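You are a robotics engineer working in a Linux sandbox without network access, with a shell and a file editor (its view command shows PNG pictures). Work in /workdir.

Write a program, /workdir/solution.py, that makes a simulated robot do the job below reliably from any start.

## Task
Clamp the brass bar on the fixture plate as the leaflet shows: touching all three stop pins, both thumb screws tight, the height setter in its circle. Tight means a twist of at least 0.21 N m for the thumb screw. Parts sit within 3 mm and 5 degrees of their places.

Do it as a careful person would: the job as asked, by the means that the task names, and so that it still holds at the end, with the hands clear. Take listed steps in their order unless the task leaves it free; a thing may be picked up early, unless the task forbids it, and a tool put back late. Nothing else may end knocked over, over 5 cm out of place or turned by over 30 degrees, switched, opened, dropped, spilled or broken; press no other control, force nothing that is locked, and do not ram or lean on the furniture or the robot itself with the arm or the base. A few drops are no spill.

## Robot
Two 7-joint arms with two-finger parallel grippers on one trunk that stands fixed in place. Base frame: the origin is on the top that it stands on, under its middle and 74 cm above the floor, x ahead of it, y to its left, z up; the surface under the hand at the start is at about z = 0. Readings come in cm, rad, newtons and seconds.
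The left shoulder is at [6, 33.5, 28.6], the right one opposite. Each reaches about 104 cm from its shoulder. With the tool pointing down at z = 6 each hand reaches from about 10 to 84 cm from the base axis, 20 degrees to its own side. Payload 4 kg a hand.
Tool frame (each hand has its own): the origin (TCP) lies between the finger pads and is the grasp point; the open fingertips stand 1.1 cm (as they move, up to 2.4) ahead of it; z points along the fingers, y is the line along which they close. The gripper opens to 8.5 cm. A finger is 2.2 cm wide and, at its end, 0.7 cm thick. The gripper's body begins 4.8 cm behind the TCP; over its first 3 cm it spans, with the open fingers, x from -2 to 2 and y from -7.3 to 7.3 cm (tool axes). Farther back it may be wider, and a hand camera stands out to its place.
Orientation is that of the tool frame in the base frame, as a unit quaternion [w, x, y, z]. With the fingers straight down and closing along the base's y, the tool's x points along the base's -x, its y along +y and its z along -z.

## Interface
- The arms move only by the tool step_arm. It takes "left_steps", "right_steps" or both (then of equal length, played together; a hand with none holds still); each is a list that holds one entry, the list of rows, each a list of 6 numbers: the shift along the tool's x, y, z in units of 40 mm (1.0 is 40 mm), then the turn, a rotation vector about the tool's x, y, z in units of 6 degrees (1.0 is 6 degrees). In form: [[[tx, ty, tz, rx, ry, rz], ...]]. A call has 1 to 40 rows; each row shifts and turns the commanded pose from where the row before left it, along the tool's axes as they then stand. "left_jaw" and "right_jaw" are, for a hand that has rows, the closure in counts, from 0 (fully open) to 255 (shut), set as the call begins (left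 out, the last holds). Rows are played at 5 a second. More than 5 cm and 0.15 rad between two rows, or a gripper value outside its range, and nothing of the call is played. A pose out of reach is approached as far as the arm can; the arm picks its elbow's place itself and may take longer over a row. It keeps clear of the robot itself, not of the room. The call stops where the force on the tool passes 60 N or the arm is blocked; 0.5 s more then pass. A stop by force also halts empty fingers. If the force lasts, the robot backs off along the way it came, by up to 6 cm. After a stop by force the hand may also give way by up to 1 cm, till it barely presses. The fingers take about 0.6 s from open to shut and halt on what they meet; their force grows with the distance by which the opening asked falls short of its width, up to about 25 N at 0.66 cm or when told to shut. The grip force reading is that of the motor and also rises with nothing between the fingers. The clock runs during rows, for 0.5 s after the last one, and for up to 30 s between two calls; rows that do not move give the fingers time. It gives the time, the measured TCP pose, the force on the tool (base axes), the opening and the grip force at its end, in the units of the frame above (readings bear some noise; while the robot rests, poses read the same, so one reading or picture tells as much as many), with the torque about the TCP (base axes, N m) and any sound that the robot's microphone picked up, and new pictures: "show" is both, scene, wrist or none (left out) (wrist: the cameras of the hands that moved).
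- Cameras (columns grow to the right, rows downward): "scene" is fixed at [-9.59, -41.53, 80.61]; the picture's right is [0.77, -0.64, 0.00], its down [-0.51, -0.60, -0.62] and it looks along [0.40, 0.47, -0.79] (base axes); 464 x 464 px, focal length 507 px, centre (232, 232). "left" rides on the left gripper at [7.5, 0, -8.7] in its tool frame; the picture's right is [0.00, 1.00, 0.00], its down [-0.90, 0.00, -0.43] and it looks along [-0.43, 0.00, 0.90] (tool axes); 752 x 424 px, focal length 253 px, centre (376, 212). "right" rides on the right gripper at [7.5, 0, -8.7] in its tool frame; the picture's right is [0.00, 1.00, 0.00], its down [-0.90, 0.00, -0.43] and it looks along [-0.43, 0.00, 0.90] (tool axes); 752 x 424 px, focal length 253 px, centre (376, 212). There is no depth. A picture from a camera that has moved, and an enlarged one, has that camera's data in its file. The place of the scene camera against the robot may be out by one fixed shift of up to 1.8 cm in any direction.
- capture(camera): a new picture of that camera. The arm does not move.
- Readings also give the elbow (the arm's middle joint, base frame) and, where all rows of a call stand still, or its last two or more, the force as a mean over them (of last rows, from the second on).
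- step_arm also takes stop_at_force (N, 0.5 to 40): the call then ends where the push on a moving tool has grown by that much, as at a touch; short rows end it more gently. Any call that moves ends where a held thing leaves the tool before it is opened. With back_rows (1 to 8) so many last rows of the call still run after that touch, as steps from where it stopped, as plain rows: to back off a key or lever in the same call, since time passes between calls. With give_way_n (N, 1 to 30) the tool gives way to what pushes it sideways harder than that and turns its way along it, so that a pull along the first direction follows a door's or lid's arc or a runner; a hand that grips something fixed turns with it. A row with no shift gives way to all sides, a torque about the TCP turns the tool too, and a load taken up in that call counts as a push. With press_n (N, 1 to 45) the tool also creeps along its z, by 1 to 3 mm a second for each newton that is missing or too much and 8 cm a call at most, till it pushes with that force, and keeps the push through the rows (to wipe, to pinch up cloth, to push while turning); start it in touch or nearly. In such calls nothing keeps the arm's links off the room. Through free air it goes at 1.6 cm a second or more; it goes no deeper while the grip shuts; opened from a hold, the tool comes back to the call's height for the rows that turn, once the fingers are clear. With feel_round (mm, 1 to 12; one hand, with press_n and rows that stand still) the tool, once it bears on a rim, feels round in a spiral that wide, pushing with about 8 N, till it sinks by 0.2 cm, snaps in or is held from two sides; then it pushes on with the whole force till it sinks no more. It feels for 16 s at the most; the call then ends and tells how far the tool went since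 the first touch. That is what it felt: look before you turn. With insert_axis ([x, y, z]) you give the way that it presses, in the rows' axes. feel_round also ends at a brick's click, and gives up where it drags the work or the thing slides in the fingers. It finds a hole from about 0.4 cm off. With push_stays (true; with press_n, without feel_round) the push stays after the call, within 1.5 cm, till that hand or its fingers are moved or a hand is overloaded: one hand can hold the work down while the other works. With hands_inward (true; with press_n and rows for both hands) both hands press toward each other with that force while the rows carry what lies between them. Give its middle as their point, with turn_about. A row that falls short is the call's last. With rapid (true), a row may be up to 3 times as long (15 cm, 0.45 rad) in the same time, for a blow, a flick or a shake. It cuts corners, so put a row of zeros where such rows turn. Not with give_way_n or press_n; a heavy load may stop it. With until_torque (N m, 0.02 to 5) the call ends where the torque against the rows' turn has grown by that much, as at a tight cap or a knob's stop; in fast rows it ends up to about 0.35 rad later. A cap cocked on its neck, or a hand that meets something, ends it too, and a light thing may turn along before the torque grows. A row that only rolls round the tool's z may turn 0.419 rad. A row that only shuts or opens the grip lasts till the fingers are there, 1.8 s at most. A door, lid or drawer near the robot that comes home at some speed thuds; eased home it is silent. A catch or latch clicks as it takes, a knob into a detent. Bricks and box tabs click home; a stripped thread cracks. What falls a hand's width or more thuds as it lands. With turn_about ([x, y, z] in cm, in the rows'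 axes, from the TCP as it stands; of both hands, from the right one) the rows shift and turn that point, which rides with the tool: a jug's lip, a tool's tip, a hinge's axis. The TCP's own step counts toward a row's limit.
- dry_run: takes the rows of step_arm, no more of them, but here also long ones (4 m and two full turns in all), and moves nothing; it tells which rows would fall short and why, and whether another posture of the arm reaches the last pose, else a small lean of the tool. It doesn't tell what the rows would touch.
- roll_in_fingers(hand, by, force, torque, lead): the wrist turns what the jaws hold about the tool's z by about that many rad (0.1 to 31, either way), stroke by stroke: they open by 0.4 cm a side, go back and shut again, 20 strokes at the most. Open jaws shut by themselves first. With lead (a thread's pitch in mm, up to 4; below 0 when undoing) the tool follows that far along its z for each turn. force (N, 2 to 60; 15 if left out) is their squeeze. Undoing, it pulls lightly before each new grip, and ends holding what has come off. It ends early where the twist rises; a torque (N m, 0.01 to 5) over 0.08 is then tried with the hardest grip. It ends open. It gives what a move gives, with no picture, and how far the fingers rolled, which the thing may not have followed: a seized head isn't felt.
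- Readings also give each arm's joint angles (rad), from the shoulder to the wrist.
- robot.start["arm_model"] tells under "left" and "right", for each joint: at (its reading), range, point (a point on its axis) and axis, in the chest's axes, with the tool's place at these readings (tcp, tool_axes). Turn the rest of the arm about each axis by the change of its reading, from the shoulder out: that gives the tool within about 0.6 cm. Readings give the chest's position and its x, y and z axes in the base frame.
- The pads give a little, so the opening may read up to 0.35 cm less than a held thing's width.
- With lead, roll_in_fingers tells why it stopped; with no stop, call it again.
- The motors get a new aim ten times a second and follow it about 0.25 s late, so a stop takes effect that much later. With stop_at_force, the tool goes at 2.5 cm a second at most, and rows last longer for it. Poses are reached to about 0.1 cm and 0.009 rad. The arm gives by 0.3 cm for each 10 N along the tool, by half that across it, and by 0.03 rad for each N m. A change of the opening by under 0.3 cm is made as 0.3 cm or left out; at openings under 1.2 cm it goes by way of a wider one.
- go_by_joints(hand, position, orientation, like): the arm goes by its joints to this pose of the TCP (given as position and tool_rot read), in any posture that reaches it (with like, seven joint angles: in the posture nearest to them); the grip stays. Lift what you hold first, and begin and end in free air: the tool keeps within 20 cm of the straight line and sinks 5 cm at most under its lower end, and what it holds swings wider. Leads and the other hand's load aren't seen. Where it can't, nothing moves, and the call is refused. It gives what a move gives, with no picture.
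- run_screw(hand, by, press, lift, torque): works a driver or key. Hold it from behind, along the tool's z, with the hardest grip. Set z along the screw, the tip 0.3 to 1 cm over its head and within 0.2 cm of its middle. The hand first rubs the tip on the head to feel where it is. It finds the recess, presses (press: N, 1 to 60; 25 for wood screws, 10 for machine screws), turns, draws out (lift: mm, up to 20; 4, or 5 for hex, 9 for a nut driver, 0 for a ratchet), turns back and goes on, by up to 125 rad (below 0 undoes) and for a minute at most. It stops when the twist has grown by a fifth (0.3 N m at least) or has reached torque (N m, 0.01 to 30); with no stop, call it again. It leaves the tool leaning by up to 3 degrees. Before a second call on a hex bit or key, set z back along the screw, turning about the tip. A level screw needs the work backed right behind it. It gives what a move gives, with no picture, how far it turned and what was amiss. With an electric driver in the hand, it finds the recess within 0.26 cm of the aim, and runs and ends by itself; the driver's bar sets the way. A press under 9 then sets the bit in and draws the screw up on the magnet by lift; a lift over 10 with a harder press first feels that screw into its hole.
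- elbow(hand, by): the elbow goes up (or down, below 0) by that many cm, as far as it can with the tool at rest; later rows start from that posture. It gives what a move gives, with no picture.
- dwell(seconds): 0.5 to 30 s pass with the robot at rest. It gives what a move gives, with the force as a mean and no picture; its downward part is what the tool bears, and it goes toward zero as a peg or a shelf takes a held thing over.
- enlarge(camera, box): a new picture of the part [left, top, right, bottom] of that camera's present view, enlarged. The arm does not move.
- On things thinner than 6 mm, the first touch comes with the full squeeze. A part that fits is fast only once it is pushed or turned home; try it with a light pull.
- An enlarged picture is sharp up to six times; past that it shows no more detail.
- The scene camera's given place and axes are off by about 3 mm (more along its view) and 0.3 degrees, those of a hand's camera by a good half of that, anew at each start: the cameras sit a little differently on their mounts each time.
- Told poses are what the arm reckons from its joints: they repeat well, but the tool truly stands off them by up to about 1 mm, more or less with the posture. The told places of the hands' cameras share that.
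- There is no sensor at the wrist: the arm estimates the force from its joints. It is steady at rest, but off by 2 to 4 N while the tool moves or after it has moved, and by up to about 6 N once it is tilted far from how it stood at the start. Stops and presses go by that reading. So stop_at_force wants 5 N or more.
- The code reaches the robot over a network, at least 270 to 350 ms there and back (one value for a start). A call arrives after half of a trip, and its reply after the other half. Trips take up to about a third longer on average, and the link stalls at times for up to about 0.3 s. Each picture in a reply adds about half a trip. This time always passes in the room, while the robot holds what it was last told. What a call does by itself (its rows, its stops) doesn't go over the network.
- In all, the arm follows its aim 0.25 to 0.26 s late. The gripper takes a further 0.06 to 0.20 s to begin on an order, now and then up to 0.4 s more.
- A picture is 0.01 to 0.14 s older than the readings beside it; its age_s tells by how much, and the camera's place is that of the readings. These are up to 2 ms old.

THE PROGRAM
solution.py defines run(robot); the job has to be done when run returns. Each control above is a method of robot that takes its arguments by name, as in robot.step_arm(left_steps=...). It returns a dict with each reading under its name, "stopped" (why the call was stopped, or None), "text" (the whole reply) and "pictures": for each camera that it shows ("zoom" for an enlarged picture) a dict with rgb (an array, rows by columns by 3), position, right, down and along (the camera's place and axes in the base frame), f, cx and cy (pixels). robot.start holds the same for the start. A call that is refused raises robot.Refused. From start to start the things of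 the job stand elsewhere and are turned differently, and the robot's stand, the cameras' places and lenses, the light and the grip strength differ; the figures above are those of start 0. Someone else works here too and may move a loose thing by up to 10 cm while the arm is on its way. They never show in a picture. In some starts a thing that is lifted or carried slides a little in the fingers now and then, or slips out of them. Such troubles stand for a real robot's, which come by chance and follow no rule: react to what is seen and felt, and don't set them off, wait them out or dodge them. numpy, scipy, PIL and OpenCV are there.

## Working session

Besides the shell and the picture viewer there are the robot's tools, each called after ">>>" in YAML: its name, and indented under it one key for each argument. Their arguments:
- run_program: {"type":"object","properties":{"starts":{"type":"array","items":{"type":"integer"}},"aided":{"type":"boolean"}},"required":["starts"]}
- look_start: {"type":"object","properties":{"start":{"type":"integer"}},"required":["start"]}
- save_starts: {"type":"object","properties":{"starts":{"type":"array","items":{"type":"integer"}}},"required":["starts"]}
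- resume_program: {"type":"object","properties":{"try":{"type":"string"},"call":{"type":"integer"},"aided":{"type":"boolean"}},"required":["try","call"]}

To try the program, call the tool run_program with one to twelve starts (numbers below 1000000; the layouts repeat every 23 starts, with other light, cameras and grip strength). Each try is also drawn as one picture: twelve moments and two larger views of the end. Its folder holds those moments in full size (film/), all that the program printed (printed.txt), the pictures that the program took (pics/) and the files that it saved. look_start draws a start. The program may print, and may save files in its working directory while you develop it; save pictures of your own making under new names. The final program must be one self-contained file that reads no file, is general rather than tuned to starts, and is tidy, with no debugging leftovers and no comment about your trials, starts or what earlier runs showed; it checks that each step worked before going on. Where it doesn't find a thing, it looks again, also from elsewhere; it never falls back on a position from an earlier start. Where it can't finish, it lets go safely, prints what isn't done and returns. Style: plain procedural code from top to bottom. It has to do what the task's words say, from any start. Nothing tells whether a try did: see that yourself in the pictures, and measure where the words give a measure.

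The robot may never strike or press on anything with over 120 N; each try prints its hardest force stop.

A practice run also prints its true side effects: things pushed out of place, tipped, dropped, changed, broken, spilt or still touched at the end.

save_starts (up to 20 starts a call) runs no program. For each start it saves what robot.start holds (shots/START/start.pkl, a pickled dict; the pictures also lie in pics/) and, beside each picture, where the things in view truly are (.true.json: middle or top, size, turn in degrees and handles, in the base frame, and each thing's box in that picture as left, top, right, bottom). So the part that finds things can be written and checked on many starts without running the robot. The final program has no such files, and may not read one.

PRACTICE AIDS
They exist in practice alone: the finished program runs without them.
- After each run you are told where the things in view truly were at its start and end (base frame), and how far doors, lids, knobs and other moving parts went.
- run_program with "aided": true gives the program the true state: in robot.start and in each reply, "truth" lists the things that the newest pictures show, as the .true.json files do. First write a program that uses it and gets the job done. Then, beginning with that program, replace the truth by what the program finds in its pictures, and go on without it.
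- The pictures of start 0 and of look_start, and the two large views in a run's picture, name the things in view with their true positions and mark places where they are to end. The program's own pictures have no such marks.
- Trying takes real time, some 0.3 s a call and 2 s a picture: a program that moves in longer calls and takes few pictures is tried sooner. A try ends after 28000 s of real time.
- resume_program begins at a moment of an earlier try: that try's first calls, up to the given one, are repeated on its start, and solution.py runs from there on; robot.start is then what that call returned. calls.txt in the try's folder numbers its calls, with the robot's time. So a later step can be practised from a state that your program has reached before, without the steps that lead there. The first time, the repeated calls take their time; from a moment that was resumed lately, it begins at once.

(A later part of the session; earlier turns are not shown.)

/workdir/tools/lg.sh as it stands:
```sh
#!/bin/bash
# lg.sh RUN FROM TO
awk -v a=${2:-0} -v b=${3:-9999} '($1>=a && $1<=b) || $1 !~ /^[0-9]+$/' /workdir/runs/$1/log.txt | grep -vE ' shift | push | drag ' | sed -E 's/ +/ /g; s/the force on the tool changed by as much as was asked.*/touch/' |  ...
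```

>>> run_program:
  starts: [37,38,39,40,41,42,43,44,45,47,69,52]
  aided: true

```text
start 37: the program ran to its end; ended at 1460 s after 547 calls; force stops 0; side effects: none; picture: runs/025_start37/film.png
truly, at the start (base frame, cm): rest button middle [43.9, -10.6, 1.1], turned -36.0 degrees; stop pin middle [26.4, -4.6, 1.8], turned 10.0 degrees; rest button middle [41.5, -8.0, 0.8], turned 88.0 degrees; stop pin middle [8.8, -9.2, 1.8], turned -123.0 degrees; rest button middle [8.3, 2.9, 1.1], turned 118.0 degrees; stop pin middle [45.5, -17.7, 1.8], turned -164.0 degrees; brass bar middle [31.0, -44.8, 0.6], turned 82.0 degrees; heel post middle [41.4, -16.7, 2.1], turned -5.0 degrees; clamp strap middle [18.1, -16.6, 0.6], turned -76.0 degrees; heel post middle [45.6, -4.8, 2.1], turned -94.0 degrees; clamp strap middle [15.0, -48.6, 0.6], turned 163.0 degrees; height setter middle [25.7, -58.9, 1.0], turned -68.0 degrees; thumb screw middle [34.1, -63.0, 1.6], turned -20.0 degrees; thumb screw middle [41.2, -36.2, 1.6], turned -126.0 degrees; clamping leaflet middle [58.7, -25.4, 13.3], turned -90.0 degrees
truly, at the end (base frame, cm): stop pin middle [34.2, -24.0, 2.3], turned 25.0 degrees; stop pin middle [29.5, -15.3, 2.3], turned -67.0 degrees; rest button middle [29.7, -17.8, 1.9], turned 59.0 degrees; stop pin middle [34.2, -18.0, 2.3], turned -172.0 degrees; brass bar middle [31.1, -20.9, 3.6], turned 90.0 degrees; heel post middle [31.0, -10.0, 2.9], turned 11.0 degrees; clamp strap middle [31.0, -28.9, 4.8], turned -90.0 degrees; heel post middle [31.0, -32.0, 2.9], turned -79.0 degrees; clamp strap middle [30.9, -13.2, 4.8], turned 90.0 degrees; height setter middle [31.1, -21.0, 5.2], turned -38.0 degrees; thumb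 screw middle [31.0, -13.4, 4.5], turned 36.0 degrees; thumb screw middle [31.0, -28.6, 4.5], turned -133.0 degrees; fan middle [39.5, 47.0, 1.4], turned -90.0 degrees; cover middle [29.0, 41.5, 0.8], turned -90.0 degrees; speed knob middle [39.5, 38.5, 0.9], turned -90.0 degrees; controller leaflet middle [58.4, 65.0, 13.3], turned -90.0 degrees
Done.

start 38: the program ran to its end; ended at 1322 s after 564 calls; force stops 0; side effects: none; picture: runs/025_start38/film.png
truly, at the start (base frame, cm): rest button middle [45.1, 4.3, 1.1], turned -67.0 degrees; stop pin middle [23.6, 20.1, 1.8], turned 113.0 degrees; rest button middle [13.3, 6.7, 1.1], turned 142.0 degrees; stop pin middle [38.7, -0.9, 1.8], turned -57.0 degrees; rest button middle [47.3, -21.9, 1.1], turned -136.0 degrees; stop pin middle [48.6, -8.7, 1.8], turned 40.0 degrees; brass bar middle [27.6, -35.5, 0.6], turned 87.0 degrees; heel post middle [60.2, 6.7, 2.1], turned -153.0 degrees; clamp strap middle [12.9, -22.6, 0.6], turned 56.0 degrees; heel post middle [42.8, 29.1, 2.1], turned -164.0 degrees; clamp strap middle [13.2, -40.1, 0.6], turned -97.0 degrees; height setter middle [39.1, -28.0, 1.0], turned 21.0 degrees; thumb screw middle [38.7, -34.6, 1.6], turned -30.0 degrees; thumb screw middle [37.3, -54.3, 1.6], turned 18.0 degrees; clamping leaflet middle [61.4, -18.0, 13.3], turned -90.0 degrees
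truly, at the end (base frame, cm): stop pin middle [29.5, -5.3, 2.3], turned 22.0 degrees; stop pin middle [34.2, -14.0, 2.3], turned -44.0 degrees; stop pin middle [34.1, -8.0, 2.3], turned 101.0 degrees; brass bar middle [31.1, -10.9, 3.6], turned 90.0 degrees; heel post middle [31.0, -22.0, 2.9], turned 132.0 degrees; clamp strap middle [31.0, -18.9, 4.8], turned -90.0 degrees; heel post middle [31.0, 0.0, 2.9], turned 106.0 degrees; clamp strap middle [30.7, -3.0, 4.8], turned 85.0 degrees; height setter middle [39.1, -28.0, 1.0], turned 21.0 degrees; thumb screw middle [31.0, -16.1, 6.3], turned -172.0 degrees; thumb screw middle [30.7, -3.2, 5.1], turned 92.0 degrees; cover middle [29.0, 51.5, 0.8], turned -90.0 degrees; speed knob middle [39.5, 48.5, 0.9], turned -90.0 degrees; fan middle [39.5, 57.0, 1.4], turned -90.0 degrees
Not done: no part is fitted at the place of a screw; no part is fitted at the place of a setter.

start 39: the program ran to its end; ended at 1115 s after 476 calls; force stops 0; side effects: none; picture: runs/025_start39/film.png
truly, at the start (base frame, cm): rest button middle [23.3, 11.5, 1.1], turned 36.0 degrees; stop pin middle [14.9, 11.9, 1.8], turned 70.0 degrees; rest button middle [41.2, 41.3, 1.1], turned 119.0 degrees; stop pin middle [44.5, 2.4, 1.8], turned -17.0 degrees; rest button middle [44.2, -13.8, 1.1], turned 72.0 degrees; brass bar middle [11.8, -5.8, 0.6], turned -3.0 degrees; heel post middle [43.7, 29.5, 2.1], turned -95.0 degrees; clamp strap middle [28.0, -43.1, 0.6], turned 172.0 degrees; heel post middle [42.8, -12.1, 0.9], turned -93.0 degrees; clamp strap middle [15.8, -28.7, 0.6], turned -176.0 degrees; height setter middle [25.4, -24.8, 1.0], turned -55.0 degrees; thumb screw middle [41.9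, -22.9, 1.6], turned -107.0 degrees; thumb screw middle [53.2, -29.4, 1.6], turned 40.0 degrees; clamping leaflet middle [59.7, 5.8, 13.3], turned -89.0 degrees
truly, at the end (base frame, cm): stop pin middle [34.2, -4.0, 2.3], turned 86.0 degrees; stop pin middle [34.2, 2.0, 2.3], turned -90.0 degrees; stop pin middle [29.5, 4.7, 2.3], turned -158.0 degrees; brass bar middle [31.1, -0.9, 3.6], turned 90.0 degrees; heel post middle [31.0, 10.0, 2.9], turned -159.0 degrees; clamp strap middle [31.0, -8.8, 4.8], turned -90.0 degrees; heel post middle [31.0, -12.0, 2.9], turned 56.0 degrees; clamp strap middle [31.0, 6.8, 4.8], turned 90.0 degrees; height setter middle [25.4, -24.8, 1.0], turned -55.0 degrees; thumb screw middle [31.0, -8.6, 5.0], turned -153.0 degrees; thumb screw middle [31.0, 6.6, 5.0], turned 102.0 degrees; speed knob middle [39.5, 58.5, 0.9], turned -90.0 degrees; cover middle [29.0, 61.5, 0.8], turned -90.0 degrees; fan middle [39.5, 67.0, 1.4], turned -90.0 degrees
Not done: no part is fitted at the place of a screw; no part is fitted at the place of a setter.

start 40: the program ran to its end; ended at 1345 s after 476 calls; force stops 0; side effects: none; picture: runs/025_start40/film.png
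truly, at the start (base frame, cm): rest button middle [41.1, 15.2, 1.1], turned 44.0 degrees; stop pin middle [34.5, 52.4, 1.8], turned 90.0 degrees; rest button middle [34.0, 21.6, 0.7], turned -95.0 degrees; stop pin middle [40.9, 25.5, 1.8], turned -40.0 degrees; rest button middle [38.2, 30.3, 1.1], turned -170.0 degrees; stop pin middle [22.8, 52.6, 1.8], turned -26.0 degrees; brass bar middle [26.2, -27.5, 0.6], turned -67.0 degrees; heel post middle [36.2, 11.9, 2.1], turned 63.0 degrees; clamp strap middle [38.6, 3.5, 0.6], turned 74.0 degrees; heel post middle [4.2, 23.8, 2.1], turned 75.0 degrees; clamp strap middle [44.4, -26.1, 0.6], turned 51.0 degrees; height setter middle [21.6, -6.6, 1.0], turned 178.0 degrees; thumb screw middle [7.7, -21.3, 1.6], turned 82.0 degrees; thumb screw middle [15.6, -16.4, 1.6], turned -112.0 degrees; clamping leaflet middle [54.9, 16.9, 13.3], turned -89.0 degrees
truly, at the end (base frame, cm): stop pin middle [29.1, 11.0, 2.3], turned -73.0 degrees; stop pin middle [29.1, 17.0, 2.3], turned -101.0 degrees; stop pin middle [24.5, 19.6, 2.3], turned 79.0 degrees; brass bar middle [26.1, 14.1, 3.6], turned -90.0 degrees; clamp strap middle [26.0, 6.0, 4.8], turned -91.0 degrees; heel post middle [26.0, 3.0, 2.9], turned 149.0 degrees; clamp strap middle [26.0, 22.0, 4.8], turned 90.0 degrees; height setter middle [25.9, 14.1, 5.2], turned -122.0 degrees; thumb screw middle [26.0, 21.6, 4.5], turned -117.0 degrees; thumb screw middle [26.0, 6.4, 4.5], turned -143.0 degrees; speed knob middle [34.5, 73.5, 0.9], turned -90.0 degrees; cover middle [24.0, 76.5, 0.8], turned -90.0 degrees
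Done.

start 41: the program ran to its end; ended at 1279 s after 459 calls; force stops 0; side effects: none; picture: runs/025_start41/film.png
truly, at the start (base frame, cm): rest button middle [41.8, 24.5, 1.1], turned 9.0 degrees; stop pin middle [42.9, -3.4, 1.8], turned -69.0 degrees; rest button middle [13.5, 14.3, 0.8], turned 109.0 degrees; stop pin middle [39.7, 10.1, 1.8], turned -70.0 degrees; rest button middle [13.7, -16.3, 1.1], turned -171.0 degrees; stop pin middle [16.4, -2.2, 1.8], turned 50.0 degrees; brass bar middle [18.5, -25.8, 0.6], turned 149.0 degrees; heel post middle [33.3, 27.8, 2.1], turned 165.0 degrees; clamp strap middle [30.6, -24.9, 0.6], turned 13.0 degrees; heel post middle [39.3, -8.1, 2.1], turned 124.0 degrees; clamp strap middle [49.5, -29.7, 0.6], turned -4.0 degrees; height setter middle [51.6, -37.0, 1.0], turned -165.0 degrees; thumb screw middle [38.3, -15.8, 1.6], turned -32.0 degrees; clamping leaflet middle [56.5, -5.0, 13.3], turned -86.0 degrees
truly, at the end (base frame, cm): rest button middle [27.3, -2.8, 1.9], turned -81.0 degrees; stop pin middle [24.5, -0.4, 2.3], turned -38.0 degrees; rest button middle [26.0, -9.5, 1.9], turned 50.0 degrees; stop pin middle [29.2, -9.0, 2.3], turned -67.0 degrees; rest button middle [24.7, -2.8, 1.9], turned 71.0 degrees; stop pin middle [29.2, -3.0, 2.3], turned -45.0 degrees; brass bar middle [26.1, -5.9, 3.6], turned 90.0 degrees; heel post middle [26.0, -17.0, 2.9], turned 119.0 degrees; clamp strap middle [26.0, -13.8, 4.8], turned -90.0 degrees; heel post middle [26.0, 5.0, 2.9], turned 124.0 degrees; clamp strap middle [26.0, 1.9, 4.8], turned 90.0 degrees; height setter middle [26.0, -6.1, 5.2], turned -106.0 degrees; thumb screw middle [26.0, 1.6, 4.5], turned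 -153.0 degrees; thumb screw middle [26.0, -13.6, 4.5], turned -137.0 degrees; cover middle [24.0, 56.5, 0.8], turned -90.0 degrees
Done.

start 42: the program ran to its end; ended at 1556 s after 554 calls; force stops 0; side effects: none; picture: runs/025_start42/film.png
truly, at the start (base frame, cm): rest button middle [37.2, -3.0, 1.1], turned 146.0 degrees; stop pin middle [18.6, -5.6, 1.8], turned 69.0 degrees; rest button middle [40.3, 5.2, 1.1], turned 43.0 degrees; stop pin middle [37.2, -10.8, 1.8], turned 173.0 degrees; stop pin middle [9.9, -7.9, 1.8], turned 99.0 degrees; brass bar middle [37.0, -27.0, 0.6], turned -141.0 degrees; heel post middle [13.5, 27.3, 2.1], turned -12.0 degrees; clamp strap middle [52.4, -42.8, 0.6], turned 27.0 degrees; heel post middle [18.0, 31.5, 2.1], turned 153.0 degrees; clamp strap middle [12.9, -23.5, 0.6], turned 125.0 degrees; height setter middle [55.1, -32.7, 1.0], turned -75.0 degrees; thumb screw middle [18.0, -35.0, 1.6], turned -70.0 degrees; thumb screw middle [22.9, -25.3, 1.6], turned 161.0 degrees; clamping leaflet middle [55.8, -2.4, 13.3], turned -97.0 degrees
truly, at the end (base frame, cm): stop pin middle [29.1, -9.0, 2.3], turned 84.0 degrees; stop pin middle [24.5, -0.4, 2.3], turned -175.0 degrees; stop pin middle [29.2, -3.0, 2.3], turned 22.0 degrees; brass bar middle [26.1, -5.9, 3.6], turned -90.0 degrees; heel post middle [26.0, -17.0, 2.9], turned 4.0 degrees; clamp strap middle [26.0, -13.9, 4.8], turned -90.0 degrees; heel post middle [26.0, 5.0, 2.9], turned 153.0 degrees; clamp strap middle [26.0, 1.8, 4.8], turned 91.0 degrees; height setter middle [26.0, -6.0, 5.2], turned 30.0 degrees; thumb screw middle [26.0, 1.6, 4.5], turned -176.0 degrees; thumb screw middle [26.0, -13.6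, 4.5], turned 3.0 degrees; speed knob middle [34.5, 53.5, 0.9], turned -90.0 degrees; cover middle [24.0, 56.5, 0.8], turned -90.0 degrees; fan middle [34.5, 62.0, 1.4], turned -90.0 degrees
Done.

start 43: the program ran to its end; ended at 1474 s after 578 calls; force stops 0; side effects: none; picture: runs/025_start43/film.png
truly, at the start (base frame, cm): rest button middle [11.8, 19.7, 1.1], turned 26.0 degrees; stop pin middle [19.0, 41.4, 1.8], turned 89.0 degrees; rest button middle [20.8, 20.5, 0.8], turned -86.0 degrees; stop pin middle [24.1, 25.5, 1.8], turned -138.0 degrees; rest button middle [44.6, 11.6, 1.1], turned 120.0 degrees; stop pin middle [29.6, 42.4, 1.8], turned -99.0 degrees; brass bar middle [22.6, -11.6, 0.6], turned -88.0 degrees; heel post middle [43.5, 16.6, 2.1], turned -55.0 degrees; clamp strap middle [44.4, -7.6, 0.6], turned -77.0 degrees; heel post middle [46.9, 40.2, 2.1], turned -168.0 degrees; clamp strap middle [53.5, -19.4, 0.6], turned -169.0 degrees; height setter middle [19.5, -24.5, 1.0], turned 61.0 degrees; thumb screw middle [49.8, -29.0, 1.6], turned 115.0 degrees; thumb screw middle [14.1, 6.7, 1.6], turned 36.0 degrees; clamping leaflet middle [61.8, 5.6, 13.3], turned -88.0 degrees
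truly, at the end (base frame, cm): stop pin middle [34.2, 6.0, 2.3], turned 180.0 degrees; stop pin middle [34.2, 12.0, 2.3], turned -168.0 degrees; stop pin middle [29.5, 14.6, 2.3], turned 173.0 degrees; brass bar middle [31.0, 9.1, 3.6], turned -90.0 degrees; heel post middle [31.0, 20.0, 2.9], turned -70.0 degrees; clamp strap middle [31.2, 1.2, 4.8], turned -93.0 degrees; heel post middle [31.0, -2.0, 2.9], turned 125.0 degrees; clamp strap middle [30.9, 16.9, 4.8], turned 89.0 degrees; height setter middle [19.5, -24.5, 1.0], turned 61.0 degrees; thumb screw middle [31.2, 1.5, 5.0], turned -81.0 degrees; thumb screw middle [30.9, 0.0, 8.4], turned -119.0 degrees; speed knob middle [39.5, 68.5, 0.9], turned -90.0 degrees; cover middle [29.0, 71.5, 0.8], turned -90.0 degrees; fan middle [39.5, 77.0, 1.4], turned -90.0 degrees
Not done: no part is fitted at the place of a screw; no part is fitted at the place of a screw; no part is fitted at the place of a setter.

start 44: the program ran to its end; ended at 1418 s after 570 calls; force stops 0; side effects: none; picture: runs/025_start44/film.png
truly, at the start (base frame, cm): rest button middle [34.8, 24.7, 1.1], turned 117.0 degrees; stop pin middle [11.7, 38.8, 1.8], turned 176.0 degrees; rest button middle [40.3, 12.0, 1.1], turned -150.0 degrees; stop pin middle [21.6, 36.5, 1.8], turned -25.0 degrees; rest button middle [43.7, 26.0, 1.1], turned -140.0 degrees; stop pin middle [16.9, 23.8, 1.8], turned -123.0 degrees; brass bar middle [50.5, -27.7, 0.6], turned -179.0 degrees; clamp strap middle [45.1, 19.0, 0.6], turned -41.0 degrees; heel post middle [50.8, 37.3, 2.1], turned -27.0 degrees; clamp strap middle [46.7, 5.4, 0.6], turned -45.0 degrees; height setter middle [21.5, -22.5, 1.0], turned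 129.0 degrees; thumb screw middle [32.0, -9.3, 1.6], turned 175.0 degrees; thumb screw middle [47.0, -12.1, 1.6], turned 173.0 degrees; clamping leaflet middle [63.0, 12.7, 13.3], turned -89.0 degrees; speed knob middle [39.5, 68.5, 0.9], turned -90.0 degrees
truly, at the end (base frame, cm): stop pin middle [34.2, 6.0, 2.3], turned 145.0 degrees; stop pin middle [34.2, 12.0, 2.3], turned -124.0 degrees; brass bar middle [31.1, 9.1, 3.6], turned -90.0 degrees; heel post middle [31.0, -2.0, 2.9], turned -146.0 degrees; clamp strap middle [31.0, 16.8, 4.8], turned 90.0 degrees; heel post middle [31.0, 20.0, 2.9], turned -72.0 degrees; clamp strap middle [31.0, 1.2, 4.8], turned -90.0 degrees; height setter middle [21.5, -22.5, 1.0], turned 129.0 degrees; thumb screw middle [31.0, 1.4, 5.0], turned -102.0 degrees; thumb screw middle [31.0, 16.6, 5.0], turned 61.0 degrees; speed knob middle [39.5, 68.5, 0.9], turned -90.0 degrees; cover middle [29.0, 71.5, 0.8], turned -90.0 degrees; fan middle [39.5, 77.0, 1.4], turned -90.0 degrees
Not done: no part is fitted at the place of a screw; no part is fitted at the place of a setter.

start 45: the program ran to its end; ended at 1146 s after 417 calls; force stops 0; side effects: none; picture: runs/025_start45/film.png
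truly, at the start (base frame, cm): rest button middle [16.8, 2.4, 1.1], turned -163.0 degrees; stop pin middle [42.5, 17.3, 1.8], turned 135.0 degrees; rest button middle [41.9, 12.2, 1.1], turned 77.0 degrees; stop pin middle [15.0, 8.1, 1.8], turned -57.0 degrees; rest button middle [23.0, 1.6, 1.1], turned 56.0 degrees; stop pin middle [38.4, -13.7, 1.8], turned -166.0 degrees; brass bar middle [11.7, -6.1, 0.6], turned -124.0 degrees; heel post middle [31.2, 10.0, 2.1], turned 133.0 degrees; clamp strap middle [43.6, -20.5, 0.6], turned 104.0 degrees; heel post middle [43.0, -6.8, 2.1], turned -35.0 degrees; clamp strap middle [28.1, -45.9, 0.6], turned 180.0 degrees; height setter middle [29.9, -24.0, 1.0], turned 84.0 degrees; thumb screw middle [21.4, -31.5, 1.6], turned -89.0 degrees; thumb screw middle [45.9, -30.8, 1.6], turned -61.0 degrees; clamping leaflet middle [60.6, -10.1, 13.3], turned -94.0 degrees
truly, at the end (base frame, cm): stop pin middle [34.2, -9.0, 2.3], turned 155.0 degrees; stop pin middle [34.2, -3.0, 2.3], turned -23.0 degrees; stop pin middle [29.5, -0.4, 2.3], turned -168.0 degrees; brass bar middle [31.1, -6.0, 3.6], turned -90.0 degrees; heel post middle [31.0, -17.0, 2.9], turned 57.0 degrees; clamp strap middle [31.0, -14.0, 4.8], turned -90.0 degrees; clamp strap middle [31.1, 1.9, 4.8], turned 92.0 degrees; height setter middle [31.1, -6.1, 5.2], turned 68.0 degrees; thumb screw middle [31.0, 1.6, 4.5], turned -145.0 degrees; thumb screw middle [31.0, -13.6, 4.5], turned 25.0 degrees
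Done.

start 47: the program ran to its end; ended at 1194 s after 421 calls; force stops 0; side effects: none; picture: runs/025_start47/film.png
truly, at the start (base frame, cm): stop pin middle [17.0, 11.5, 1.8], turned 163.0 degrees; rest button middle [19.1, 4.9, 1.1], turned -20.0 degrees; stop pin middle [42.3, 13.9, 1.8], turned -101.0 degrees; rest button middle [46.6, 9.7, 1.1], turned -127.0 degrees; stop pin middle [20.4, 14.8, 1.8], turned 28.0 degrees; brass bar middle [7.8, -19.3, 0.6], turned 147.0 degrees; clamp strap middle [39.5, -44.2, 0.6], turned -102.0 degrees; heel post middle [47.4, 15.2, 2.1], turned 139.0 degrees; clamp strap middle [25.0, -20.0, 0.6], turned 173.0 degrees; height setter middle [41.5, -10.6, 1.0], turned -142.0 degrees; thumb screw middle [39.3, -21.6, 1.6], turned -44.0 degrees; thumb screw middle [28.2, -27.9, 1.6], turned -112.0 degrees; clamping leaflet middle [61.5, 1.3, 13.3], turned -92.0 degrees; speed knob middle [39.5, 58.5, 0.9], turned -90.0 degrees
truly, at the end (base frame, cm): stop pin middle [34.1, 2.0, 2.3], turned -169.0 degrees; stop pin middle [29.5, 4.6, 2.3], turned -146.0 degrees; stop pin middle [34.2, -4.0, 2.3], turned 45.0 degrees; brass bar middle [31.1, -0.9, 3.6], turned 90.0 degrees; heel post middle [31.0, -12.0, 2.9], turned 134.0 degrees; clamp strap middle [31.0, -8.9, 4.8], turned -90.0 degrees; heel post middle [31.0, 10.0, 2.9], turned -175.0 degrees; clamp strap middle [31.0, 7.0, 4.8], turned 90.0 degrees; height setter middle [31.0, -1.0, 5.2], turned 173.0 degrees; thumb screw middle [31.0, 6.6, 4.5], turned -47.0 degrees; thumb screw middle [31.0, -8.6, 4.5], turned 2.0 degrees; cover middle [29.0, 61.5, 0.8], turned -90.0 degrees
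Done.

start 69: the program ran to its end; ended at 544 s after 180 calls; force stops 0; side effects: none; picture: runs/025_start69/film.png
truly, at the start (base frame, cm): rest button middle [18.8, 21.4, 1.1], turned 131.0 degrees; stop pin middle [15.9, 7.4, 1.8], turned 129.0 degrees; rest button middle [35.8, 4.4, 0.7], turned 79.0 degrees; stop pin middle [35.9, 14.6, 1.8], turned 34.0 degrees; rest button middle [40.9, 9.9, 1.1], turned 30.0 degrees; stop pin middle [40.0, 16.9, 1.8], turned 1.0 degrees; brass bar middle [22.3, -18.2, 0.6], turned -97.0 degrees; heel post middle [32.2, 18.6, 2.1], turned -118.0 degrees; clamp strap middle [12.5, 1.1, 0.6], turned 44.0 degrees; heel post middle [35.8, 0.5, 2.1], turned 142.0 degrees; clamp strap middle [38.2, -18.5, 0.6], turned 23.0 degrees; height setter middle [8.5, -21.8, 1.0], turned 27.0 degrees; thumb screw middle [37.6, -6.1, 1.6], turned 140.0 degrees; thumb screw middle [8.3, -9.8, 1.6], turned 72.0 degrees; clamping leaflet middle [55.9, 6.6, 13.3], turned -96.0 degrees
truly, at the end (base frame, cm): rest button middle [24.7, 7.2, 1.9], turned 101.0 degrees; stop pin middle [15.9, 7.4, 1.8], turned 129.0 degrees; rest button middle [44.9, 59.0, 1.1], turned -127.0 degrees; stop pin middle [35.9, 14.6, 1.8], turned 34.0 degrees; rest button middle [27.3, 7.2, 1.9], turned 44.0 degrees; stop pin middle [40.0, 16.9, 1.8], turned 1.0 degrees; brass bar middle [22.3, -18.2, 0.6], turned -97.0 degrees; heel post middle [32.2, 18.6, 2.1], turned -118.0 degrees; clamp strap middle [12.5, 1.1, 0.6], turned 44.0 degrees; heel post middle [35.8, 0.5, 2.1], turned 142.0 degrees; clamp strap middle [38.2, -18.5, 0.6], turned 23.0 degrees; height setter middle [8.5, -21.8, 1.0], turned 27.0 degrees; thumb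 screw middle [37.6, -6.1, 1.6], turned 140.0 degrees; thumb screw middle [8.3, -9.8, 1.6], turned 72.0 degrees; speed knob middle [34.5, 63.5, 0.9], turned -90.0 degrees; cover middle [24.0, 66.5, 0.8], turned -90.0 degrees
Not done: no part is fitted at the place of a button; no part is fitted at the place of a pin; no part is fitted at the place of a pin; no part is fitted at the place of a pin; no part is fitted at the place of a post; no part is fitted at the place of a post; no part is fitted at the place of a bar; no part is fitted at the place of a strap; no part is fitted at the place of a strap; no part is fitted at the place of a screw; no part is fitted at the place of a screw; no part is fitted at the place of a setter.

start 52: the program ran to its end; ended at 1379 s after 489 calls; force stops 0; side effects: none; picture: runs/025_start52/film.png
truly, at the start (base frame, cm): rest button middle [16.0, 5.3, 1.1], turned 169.0 degrees; stop pin middle [48.3, 23.4, 1.8], turned 90.0 degrees; rest button middle [28.3, 36.4, 1.1], turned -40.0 degrees; stop pin middle [57.2, 23.1, 1.8], turned -28.0 degrees; rest button middle [15.9, 29.3, 1.1], turned -114.0 degrees; stop pin middle [41.7, 17.8, 1.8], turned 61.0 degrees; brass bar middle [29.5, -22.7, 0.6], turned -89.0 degrees; heel post middle [34.4, 35.8, 2.1], turned 55.0 degrees; clamp strap middle [38.3, -25.6, 0.6], turned -112.0 degrees; heel post middle [12.7, 21.2, 2.1], turned -166.0 degrees; clamp strap middle [17.1, -4.3, 0.6], turned 147.0 degrees; height setter middle [11.2, -26.2, 1.0], turned 19.0 degrees; thumb screw middle [5.3, -18.2, 1.6], turned -7.0 degrees; thumb screw middle [40.2, -42.3, 1.6], turned -171.0 degrees; clamping leaflet middle [56.1, -6.5, 13.3], turned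 -92.0 degrees
truly, at the end (base frame, cm): rest button middle [32.3, 2.2, 1.9], turned 139.0 degrees; stop pin middle [34.2, 2.0, 2.3], turned 0.0 degrees; rest button middle [31.0, -4.5, 1.9], turned -162.0 degrees; stop pin middle [34.1, -4.0, 2.3], turned -155.0 degrees; stop pin middle [29.5, 4.7, 2.3], turned -45.0 degrees; brass bar middle [31.1, -0.9, 3.6], turned -90.0 degrees; heel post middle [31.0, 10.0, 2.9], turned 55.0 degrees; clamp strap middle [30.9, 7.0, 4.8], turned 90.0 degrees; heel post middle [31.0, -12.0, 2.9], turned 120.0 degrees; clamp strap middle [30.9, -8.9, 4.8], turned -90.0 degrees; height setter middle [30.9, -1.1, 5.2], turned -87.0 degrees; thumb screw middle [31.0, -8.6, 4.5], turned 9.0 degrees; thumb screw middle [31.0, 6.6, 4.5], turned -109.0 degrees; cover middle [29.0, 61.5, 0.8], turned -90.0 degrees
Done.
```

```bash
cd /workdir; for s in 39 44; do echo == $s; n=$(grep -n 'step screw' runs/025_start$s/log.txt | head -1 | cut -d: -f2 | awk '{print $1}'); W=150 tools/lg.sh 025_start$s $n 999 | grep -E 'seated screw|forget|step|lower|again' | head -14; done
```

```text
== 39
 307 646.9 step screw
 314 661.8 stopped step_arm stopped in row 5 (left hand): the held thing left the tool; the commanded pose is now the measured one
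 314 663.3 forget screw (41.96,-22.97,1.55 t90 y-107)
 332 707.8 stopped step_arm stopped in row 8 (left hand): touch
 332 710.4 lower -0.05 [-1.40 -0.40 2.00] 3.12
 335 713.6 seated screw [0.01 0.01 -0.05] 0.00 0.04 TRUE [31.0, -8.6, 5.0] t0 y-153
 337 716.6 seated screw [0.01 0.01 -0.27] 0.00 0.04 TRUE [31.0, -8.6, 5.0] t0 y-153
 339 722.6 seated screw [-0.00 0.00 -0.27] 0.00 0.12 TRUE [31.0, -8.6, 5.0] t0 y-153
 339 722.6 step screw
 357 768.1 lower 0.02 [-1.80 -2.60 4.00] 3.12
 360 771.7 seated screw [0.01 -0.01 0.01] 0.00 0.10 TRUE [31.0, 6.6, 5.0] t0 y102
 363 777.5 seated screw [0.00 -0.00 -0.00] 0.00 0.00 TRUE [31.0, -8.6, 5.0] t0 y-153
 365 779.9 seated screw [-0.00 -0.01 -0.08] 0.00 0.09 TRUE [31.0, 6.6, 5.0] t0 y102
 367 785.8 seated screw [0.01 -0.01 -0.07] 0.00 0.03 TRUE [31.0, 6.6, 5.0] t0 y102
== 44
 385 866.8 step screw
 393 890.6 forget screw (32.07,-9.48,1.55 t90 y172)
 414 955.6 stopped step_arm stopped in row 5 (left hand): touch
 414 957.4 lower 3.29 [1.50 2.40 1.90] 3.13
 415 957.4 stopped step_arm stopped in row 3 (left hand): it sank and bears again, or is held from two sides; the commanded pose is now th
 415 968.1 feel stopped in row 3 (left hand): it sank and bears again, or is held from two sides; the commanded pose is now the measured one
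 418 971.6 seated screw [-0.02 0.00 -0.02] 0.00 0.06 TRUE [31.0, 1.4, 5.0] t0 y-102
 420 975.2 seated screw [-0.03 0.00 -0.26] 0.00 0.03 TRUE [31.0, 1.4, 5.0] t0 y-102
 422 981.5 seated screw [-0.01 -0.00 -0.28] 0.00 0.10 TRUE [31.0, 1.4, 5.0] t0 y-102
 422 981.5 step screw
 432 1006.6 lower 0.04 [0.20 -0.60 0.20] 3.10
 450 1052.2 stopped step_arm stopped in row 8 (left hand): touch
 450 1055.0 lower -0.05 [0.40 0.10 -0.40] 3.02
 453 1058.5 seated screw [0.01 -0.01 -0.06] 0.00 0.10 TRUE [31.0, 16.6, 5.0] t0 y61
```

```bash
cd /workdir && for s in 38 43; do echo == $s; n=$(grep -n 'step strap' runs/025_start$s/log.txt | head -1 | cut -d: -f2 | awk '{print $1}'); W=130 tools/lg.sh 025_start$s $n 999 | grep -E 'seated|aim|forget|step |lower|again|feel' | sed -E 's/stopped in row.*hand\): //; s/; the comm.*//' | head -32; done
```

```text
== 38
 259 559.3 step strap
 268 590.0 aim strap [0.02 -0.06 -0.02] [0.01 -0.66 0.11] 0.39 TRUE [30.9, -18.9, 11.4] t0 y-90
 270 593.5 aim strap [0.01 0.00 0.01] [0.05 0.21 0.20] 0.42 TRUE [31.0, -18.9, 6.2] t1 y-90
 273 598.7 lower 0.04 [0.00 1.20 0.40] 2.40
 276 602.4 seated strap [-0.04 0.08 0.00] 0.30 0.48 TRUE [31.0, -18.9, 4.8] t0 y-90
 276 602.4 step strap
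 308 637.4 forget strap (13.30,-39.98,0.60 t0 y-97)
 323 673.6 lower -0.03 [0.90 -1.40 1.40] 2.40
 334 697.2 aim strap [0.03 -0.02 0.00] [-0.01 0.52 -0.11] 0.38 TRUE [31.1, -2.9, 11.2] t0 y90
 336 700.5 aim strap [0.02 -0.00 -0.00] [-0.09 -0.31 0.01] 0.43 TRUE [30.9, -3.2, 6.3] t1 y91
 339 705.6 lower 0.08 [-1.10 -2.90 1.50] 2.40
 342 709.2 seated strap [0.07 0.04 0.00] 0.20 0.55 TRUE [31.1, -3.1, 4.8] t0 y90
 345 713.2 seated strap [-0.05 0.05 0.00] 0.20 0.48 TRUE [31.0, -18.9, 4.8] t0 y-90
 346 713.2 seated strap [0.14 0.04 -0.00] 1.20 0.50 TRUE [31.0, -18.9, 4.8] t0 y-90
 346 713.2 step screw
 365 754.9 aim screw [-0.04 0.01 0.02] [0.14 -1.44 -0.06] 0.22 TRUE [30.8, -18.0, 11.2] t14 y90
 367 757.4 aim screw [0.01 0.02 0.01] [-0.05 -0.70 0.02] 0.21 TRUE [30.7, -18.0, 8.7] t16 y90
 369 760.6 lower 3.69 [-1.60 0.20 0.40] 3.17
 370 760.6 stopped step_arm it sank and bears again, or is held from two sides
 370 765.7 feel it sank and bears again, or is held from two sides
 373 769.4 seated screw [-0.01 0.00 -0.06] 0.00 0.02 TRUE [44.3, -11.4, 3.1] t180 y115
 375 772.8 seated screw [0.00 -0.00 -0.14] 0.00 0.01 TRUE [44.3, -11.4, 3.1] t180 y115
 377 778.9 seated screw [0.00 0.00 -0.22] 0.00 0.01 TRUE [44.3, -11.4, 3.1] t180 y115
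 377 778.9 forget screw (31.02,-18.54,4.97 t0 y-90)
 391 810.9 aim screw [0.08 -0.03 -0.00] [0.08 0.09 -0.04] 0.25 TRUE [31.0, -17.0, 13.7] t104 y172
 393 813.2 aim screw [0.00 -0.02 0.00] [0.10 -0.20 -0.05] 0.25 TRUE [31.0, -17.3, 11.4] t104 y172
 396 819.4 lower 0.44 [-1.80 0.60 1.30] 3.07
 399 822.6 seated screw [0.00 -0.00 -0.15] 0.00 0.10 TRUE [31.1, -16.1, 6.3] t72 y-172
 399 822.6 step screw
 415 872.5 lower 0.03 [0.30 -1.10 1.90] 3.07
 429 911.0 aim screw [0.12 0.08 -0.08] [-0.80 4.65 0.47] 0.41 TRUE [31.2, -3.4, 11.5] t3 y93
 431 913.3 aim screw [0.01 0.00 -0.01] [-0.25 0.58 0.15] 0.43 TRUE [31.0, -3.7, 9.2] t5 y93
== 43
 360 857.1 step strap
 371 884.6 forget strap (44.38,-7.62,0.60 t0 y-77)
 384 911.6 aim strap [0.01 0.03 0.01] [0.03 0.43 0.06] 0.37 TRUE [31.0, 1.1, 11.3] t0 y-90
 386 915.1 aim strap [0.02 -0.00 0.00] [0.03 0.16 0.06] 0.41 TRUE [31.0, 1.2, 6.3] t1 y-90
 389 920.0 lower 0.04 [0.50 0.80 2.80] 2.39
 392 923.2 seated strap [0.03 0.04 -0.00] 0.80 0.44 TRUE [31.0, 1.2, 4.8] t0 y-91
 392 923.2 step strap
 403 955.1 aim strap [0.01 -0.00 0.05] [-0.07 1.01 0.09] 0.36 TRUE [31.0, 16.9, 11.3] t0 y90
 405 958.6 aim strap [-0.00 0.01 0.01] [-0.06 0.12 -0.06] 0.39 TRUE [31.0, 16.9, 6.3] t1 y90
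 408 963.5 lower 0.01 [1.50 1.70 3.90] 2.39
 411 967.2 seated strap [-0.07 0.02 0.00] 0.30 0.55 TRUE [30.9, 16.9, 4.8] t0 y90
 414 971.1 seated strap [-0.07 -0.06 -0.00] 0.20 0.41 TRUE [31.0, 1.2, 4.8] t0 y-91
 415 971.1 seated strap [0.04 0.14 0.00] 0.60 0.47 TRUE [31.0, 1.2, 4.8] t0 y-91
 415 971.1 step screw
 426 1013.5 aim screw [0.30 -0.11 -0.14] [0.49 5.08 -0.62] 0.50 TRUE [31.2, 1.0, 11.4] t14 y-74
 428 1015.8 aim screw [0.03 0.01 -0.02] [0.07 0.75 -0.11] 0.50 TRUE [31.0, 1.2, 9.2] t9 y-74
 430 1018.9 lower 3.39 [0.50 0.60 1.30] 3.12
 431 1018.9 stopped step_arm it sank and bears again, or is held from two sides
 431 1033.1 feel it sank and bears again, or is held from two sides
 434 1036.3 seated screw [0.01 0.00 0.15] 0.00 0.04 TRUE [31.4, 1.5, 5.1] t5 y-71
 436 1041.7 seated screw [0.01 0.03 -0.67] 0.00 0.04 TRUE [31.4, 1.5, 5.1] t5 y-71
 438 1047.8 seated screw [0.00 0.00 -0.23] 0.00 0.05 TRUE [31.4, 1.5, 5.1] t5 y-71
 438 1047.8 forget screw (30.99,1.40,5.01 t0 y105)
 453 1082.2 lower 0.00 [0.50 -1.80 3.50] 3.15
 466 1119.0 aim screw [-0.05 0.00 0.03] [-0.14 -1.01 0.16] 0.46 TRUE [31.1, 1.8, 5.5] t24 y-57
 468 1121.3 aim screw [0.02 0.04 -0.12] [-0.20 4.27 0.26] 0.48 TRUE [31.0, 1.8, 5.4] t27 y-62
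 470 1124.4 lower 3.80 [0.80 -1.40 -0.50] 3.04
 471 1142.2 feel None
 474 1145.8 seated screw [0.02 -0.00 0.00] 0.00 0.08 TRUE [30.9, 0.0, 8.4] t58 y-119
 476 1150.0 seated screw [0.02 -0.00 0.51] 0.00 0.06 TRUE [30.9, 0.0, 8.4] t58 y-119
 478 1156.1 seated screw [0.00 0.00 -0.21] 0.00 0.04 TRUE [30.9, 0.0, 8.4] t58 y-119
 478 1156.1 forget screw (30.99,1.40,5.01 t0 y90)
```

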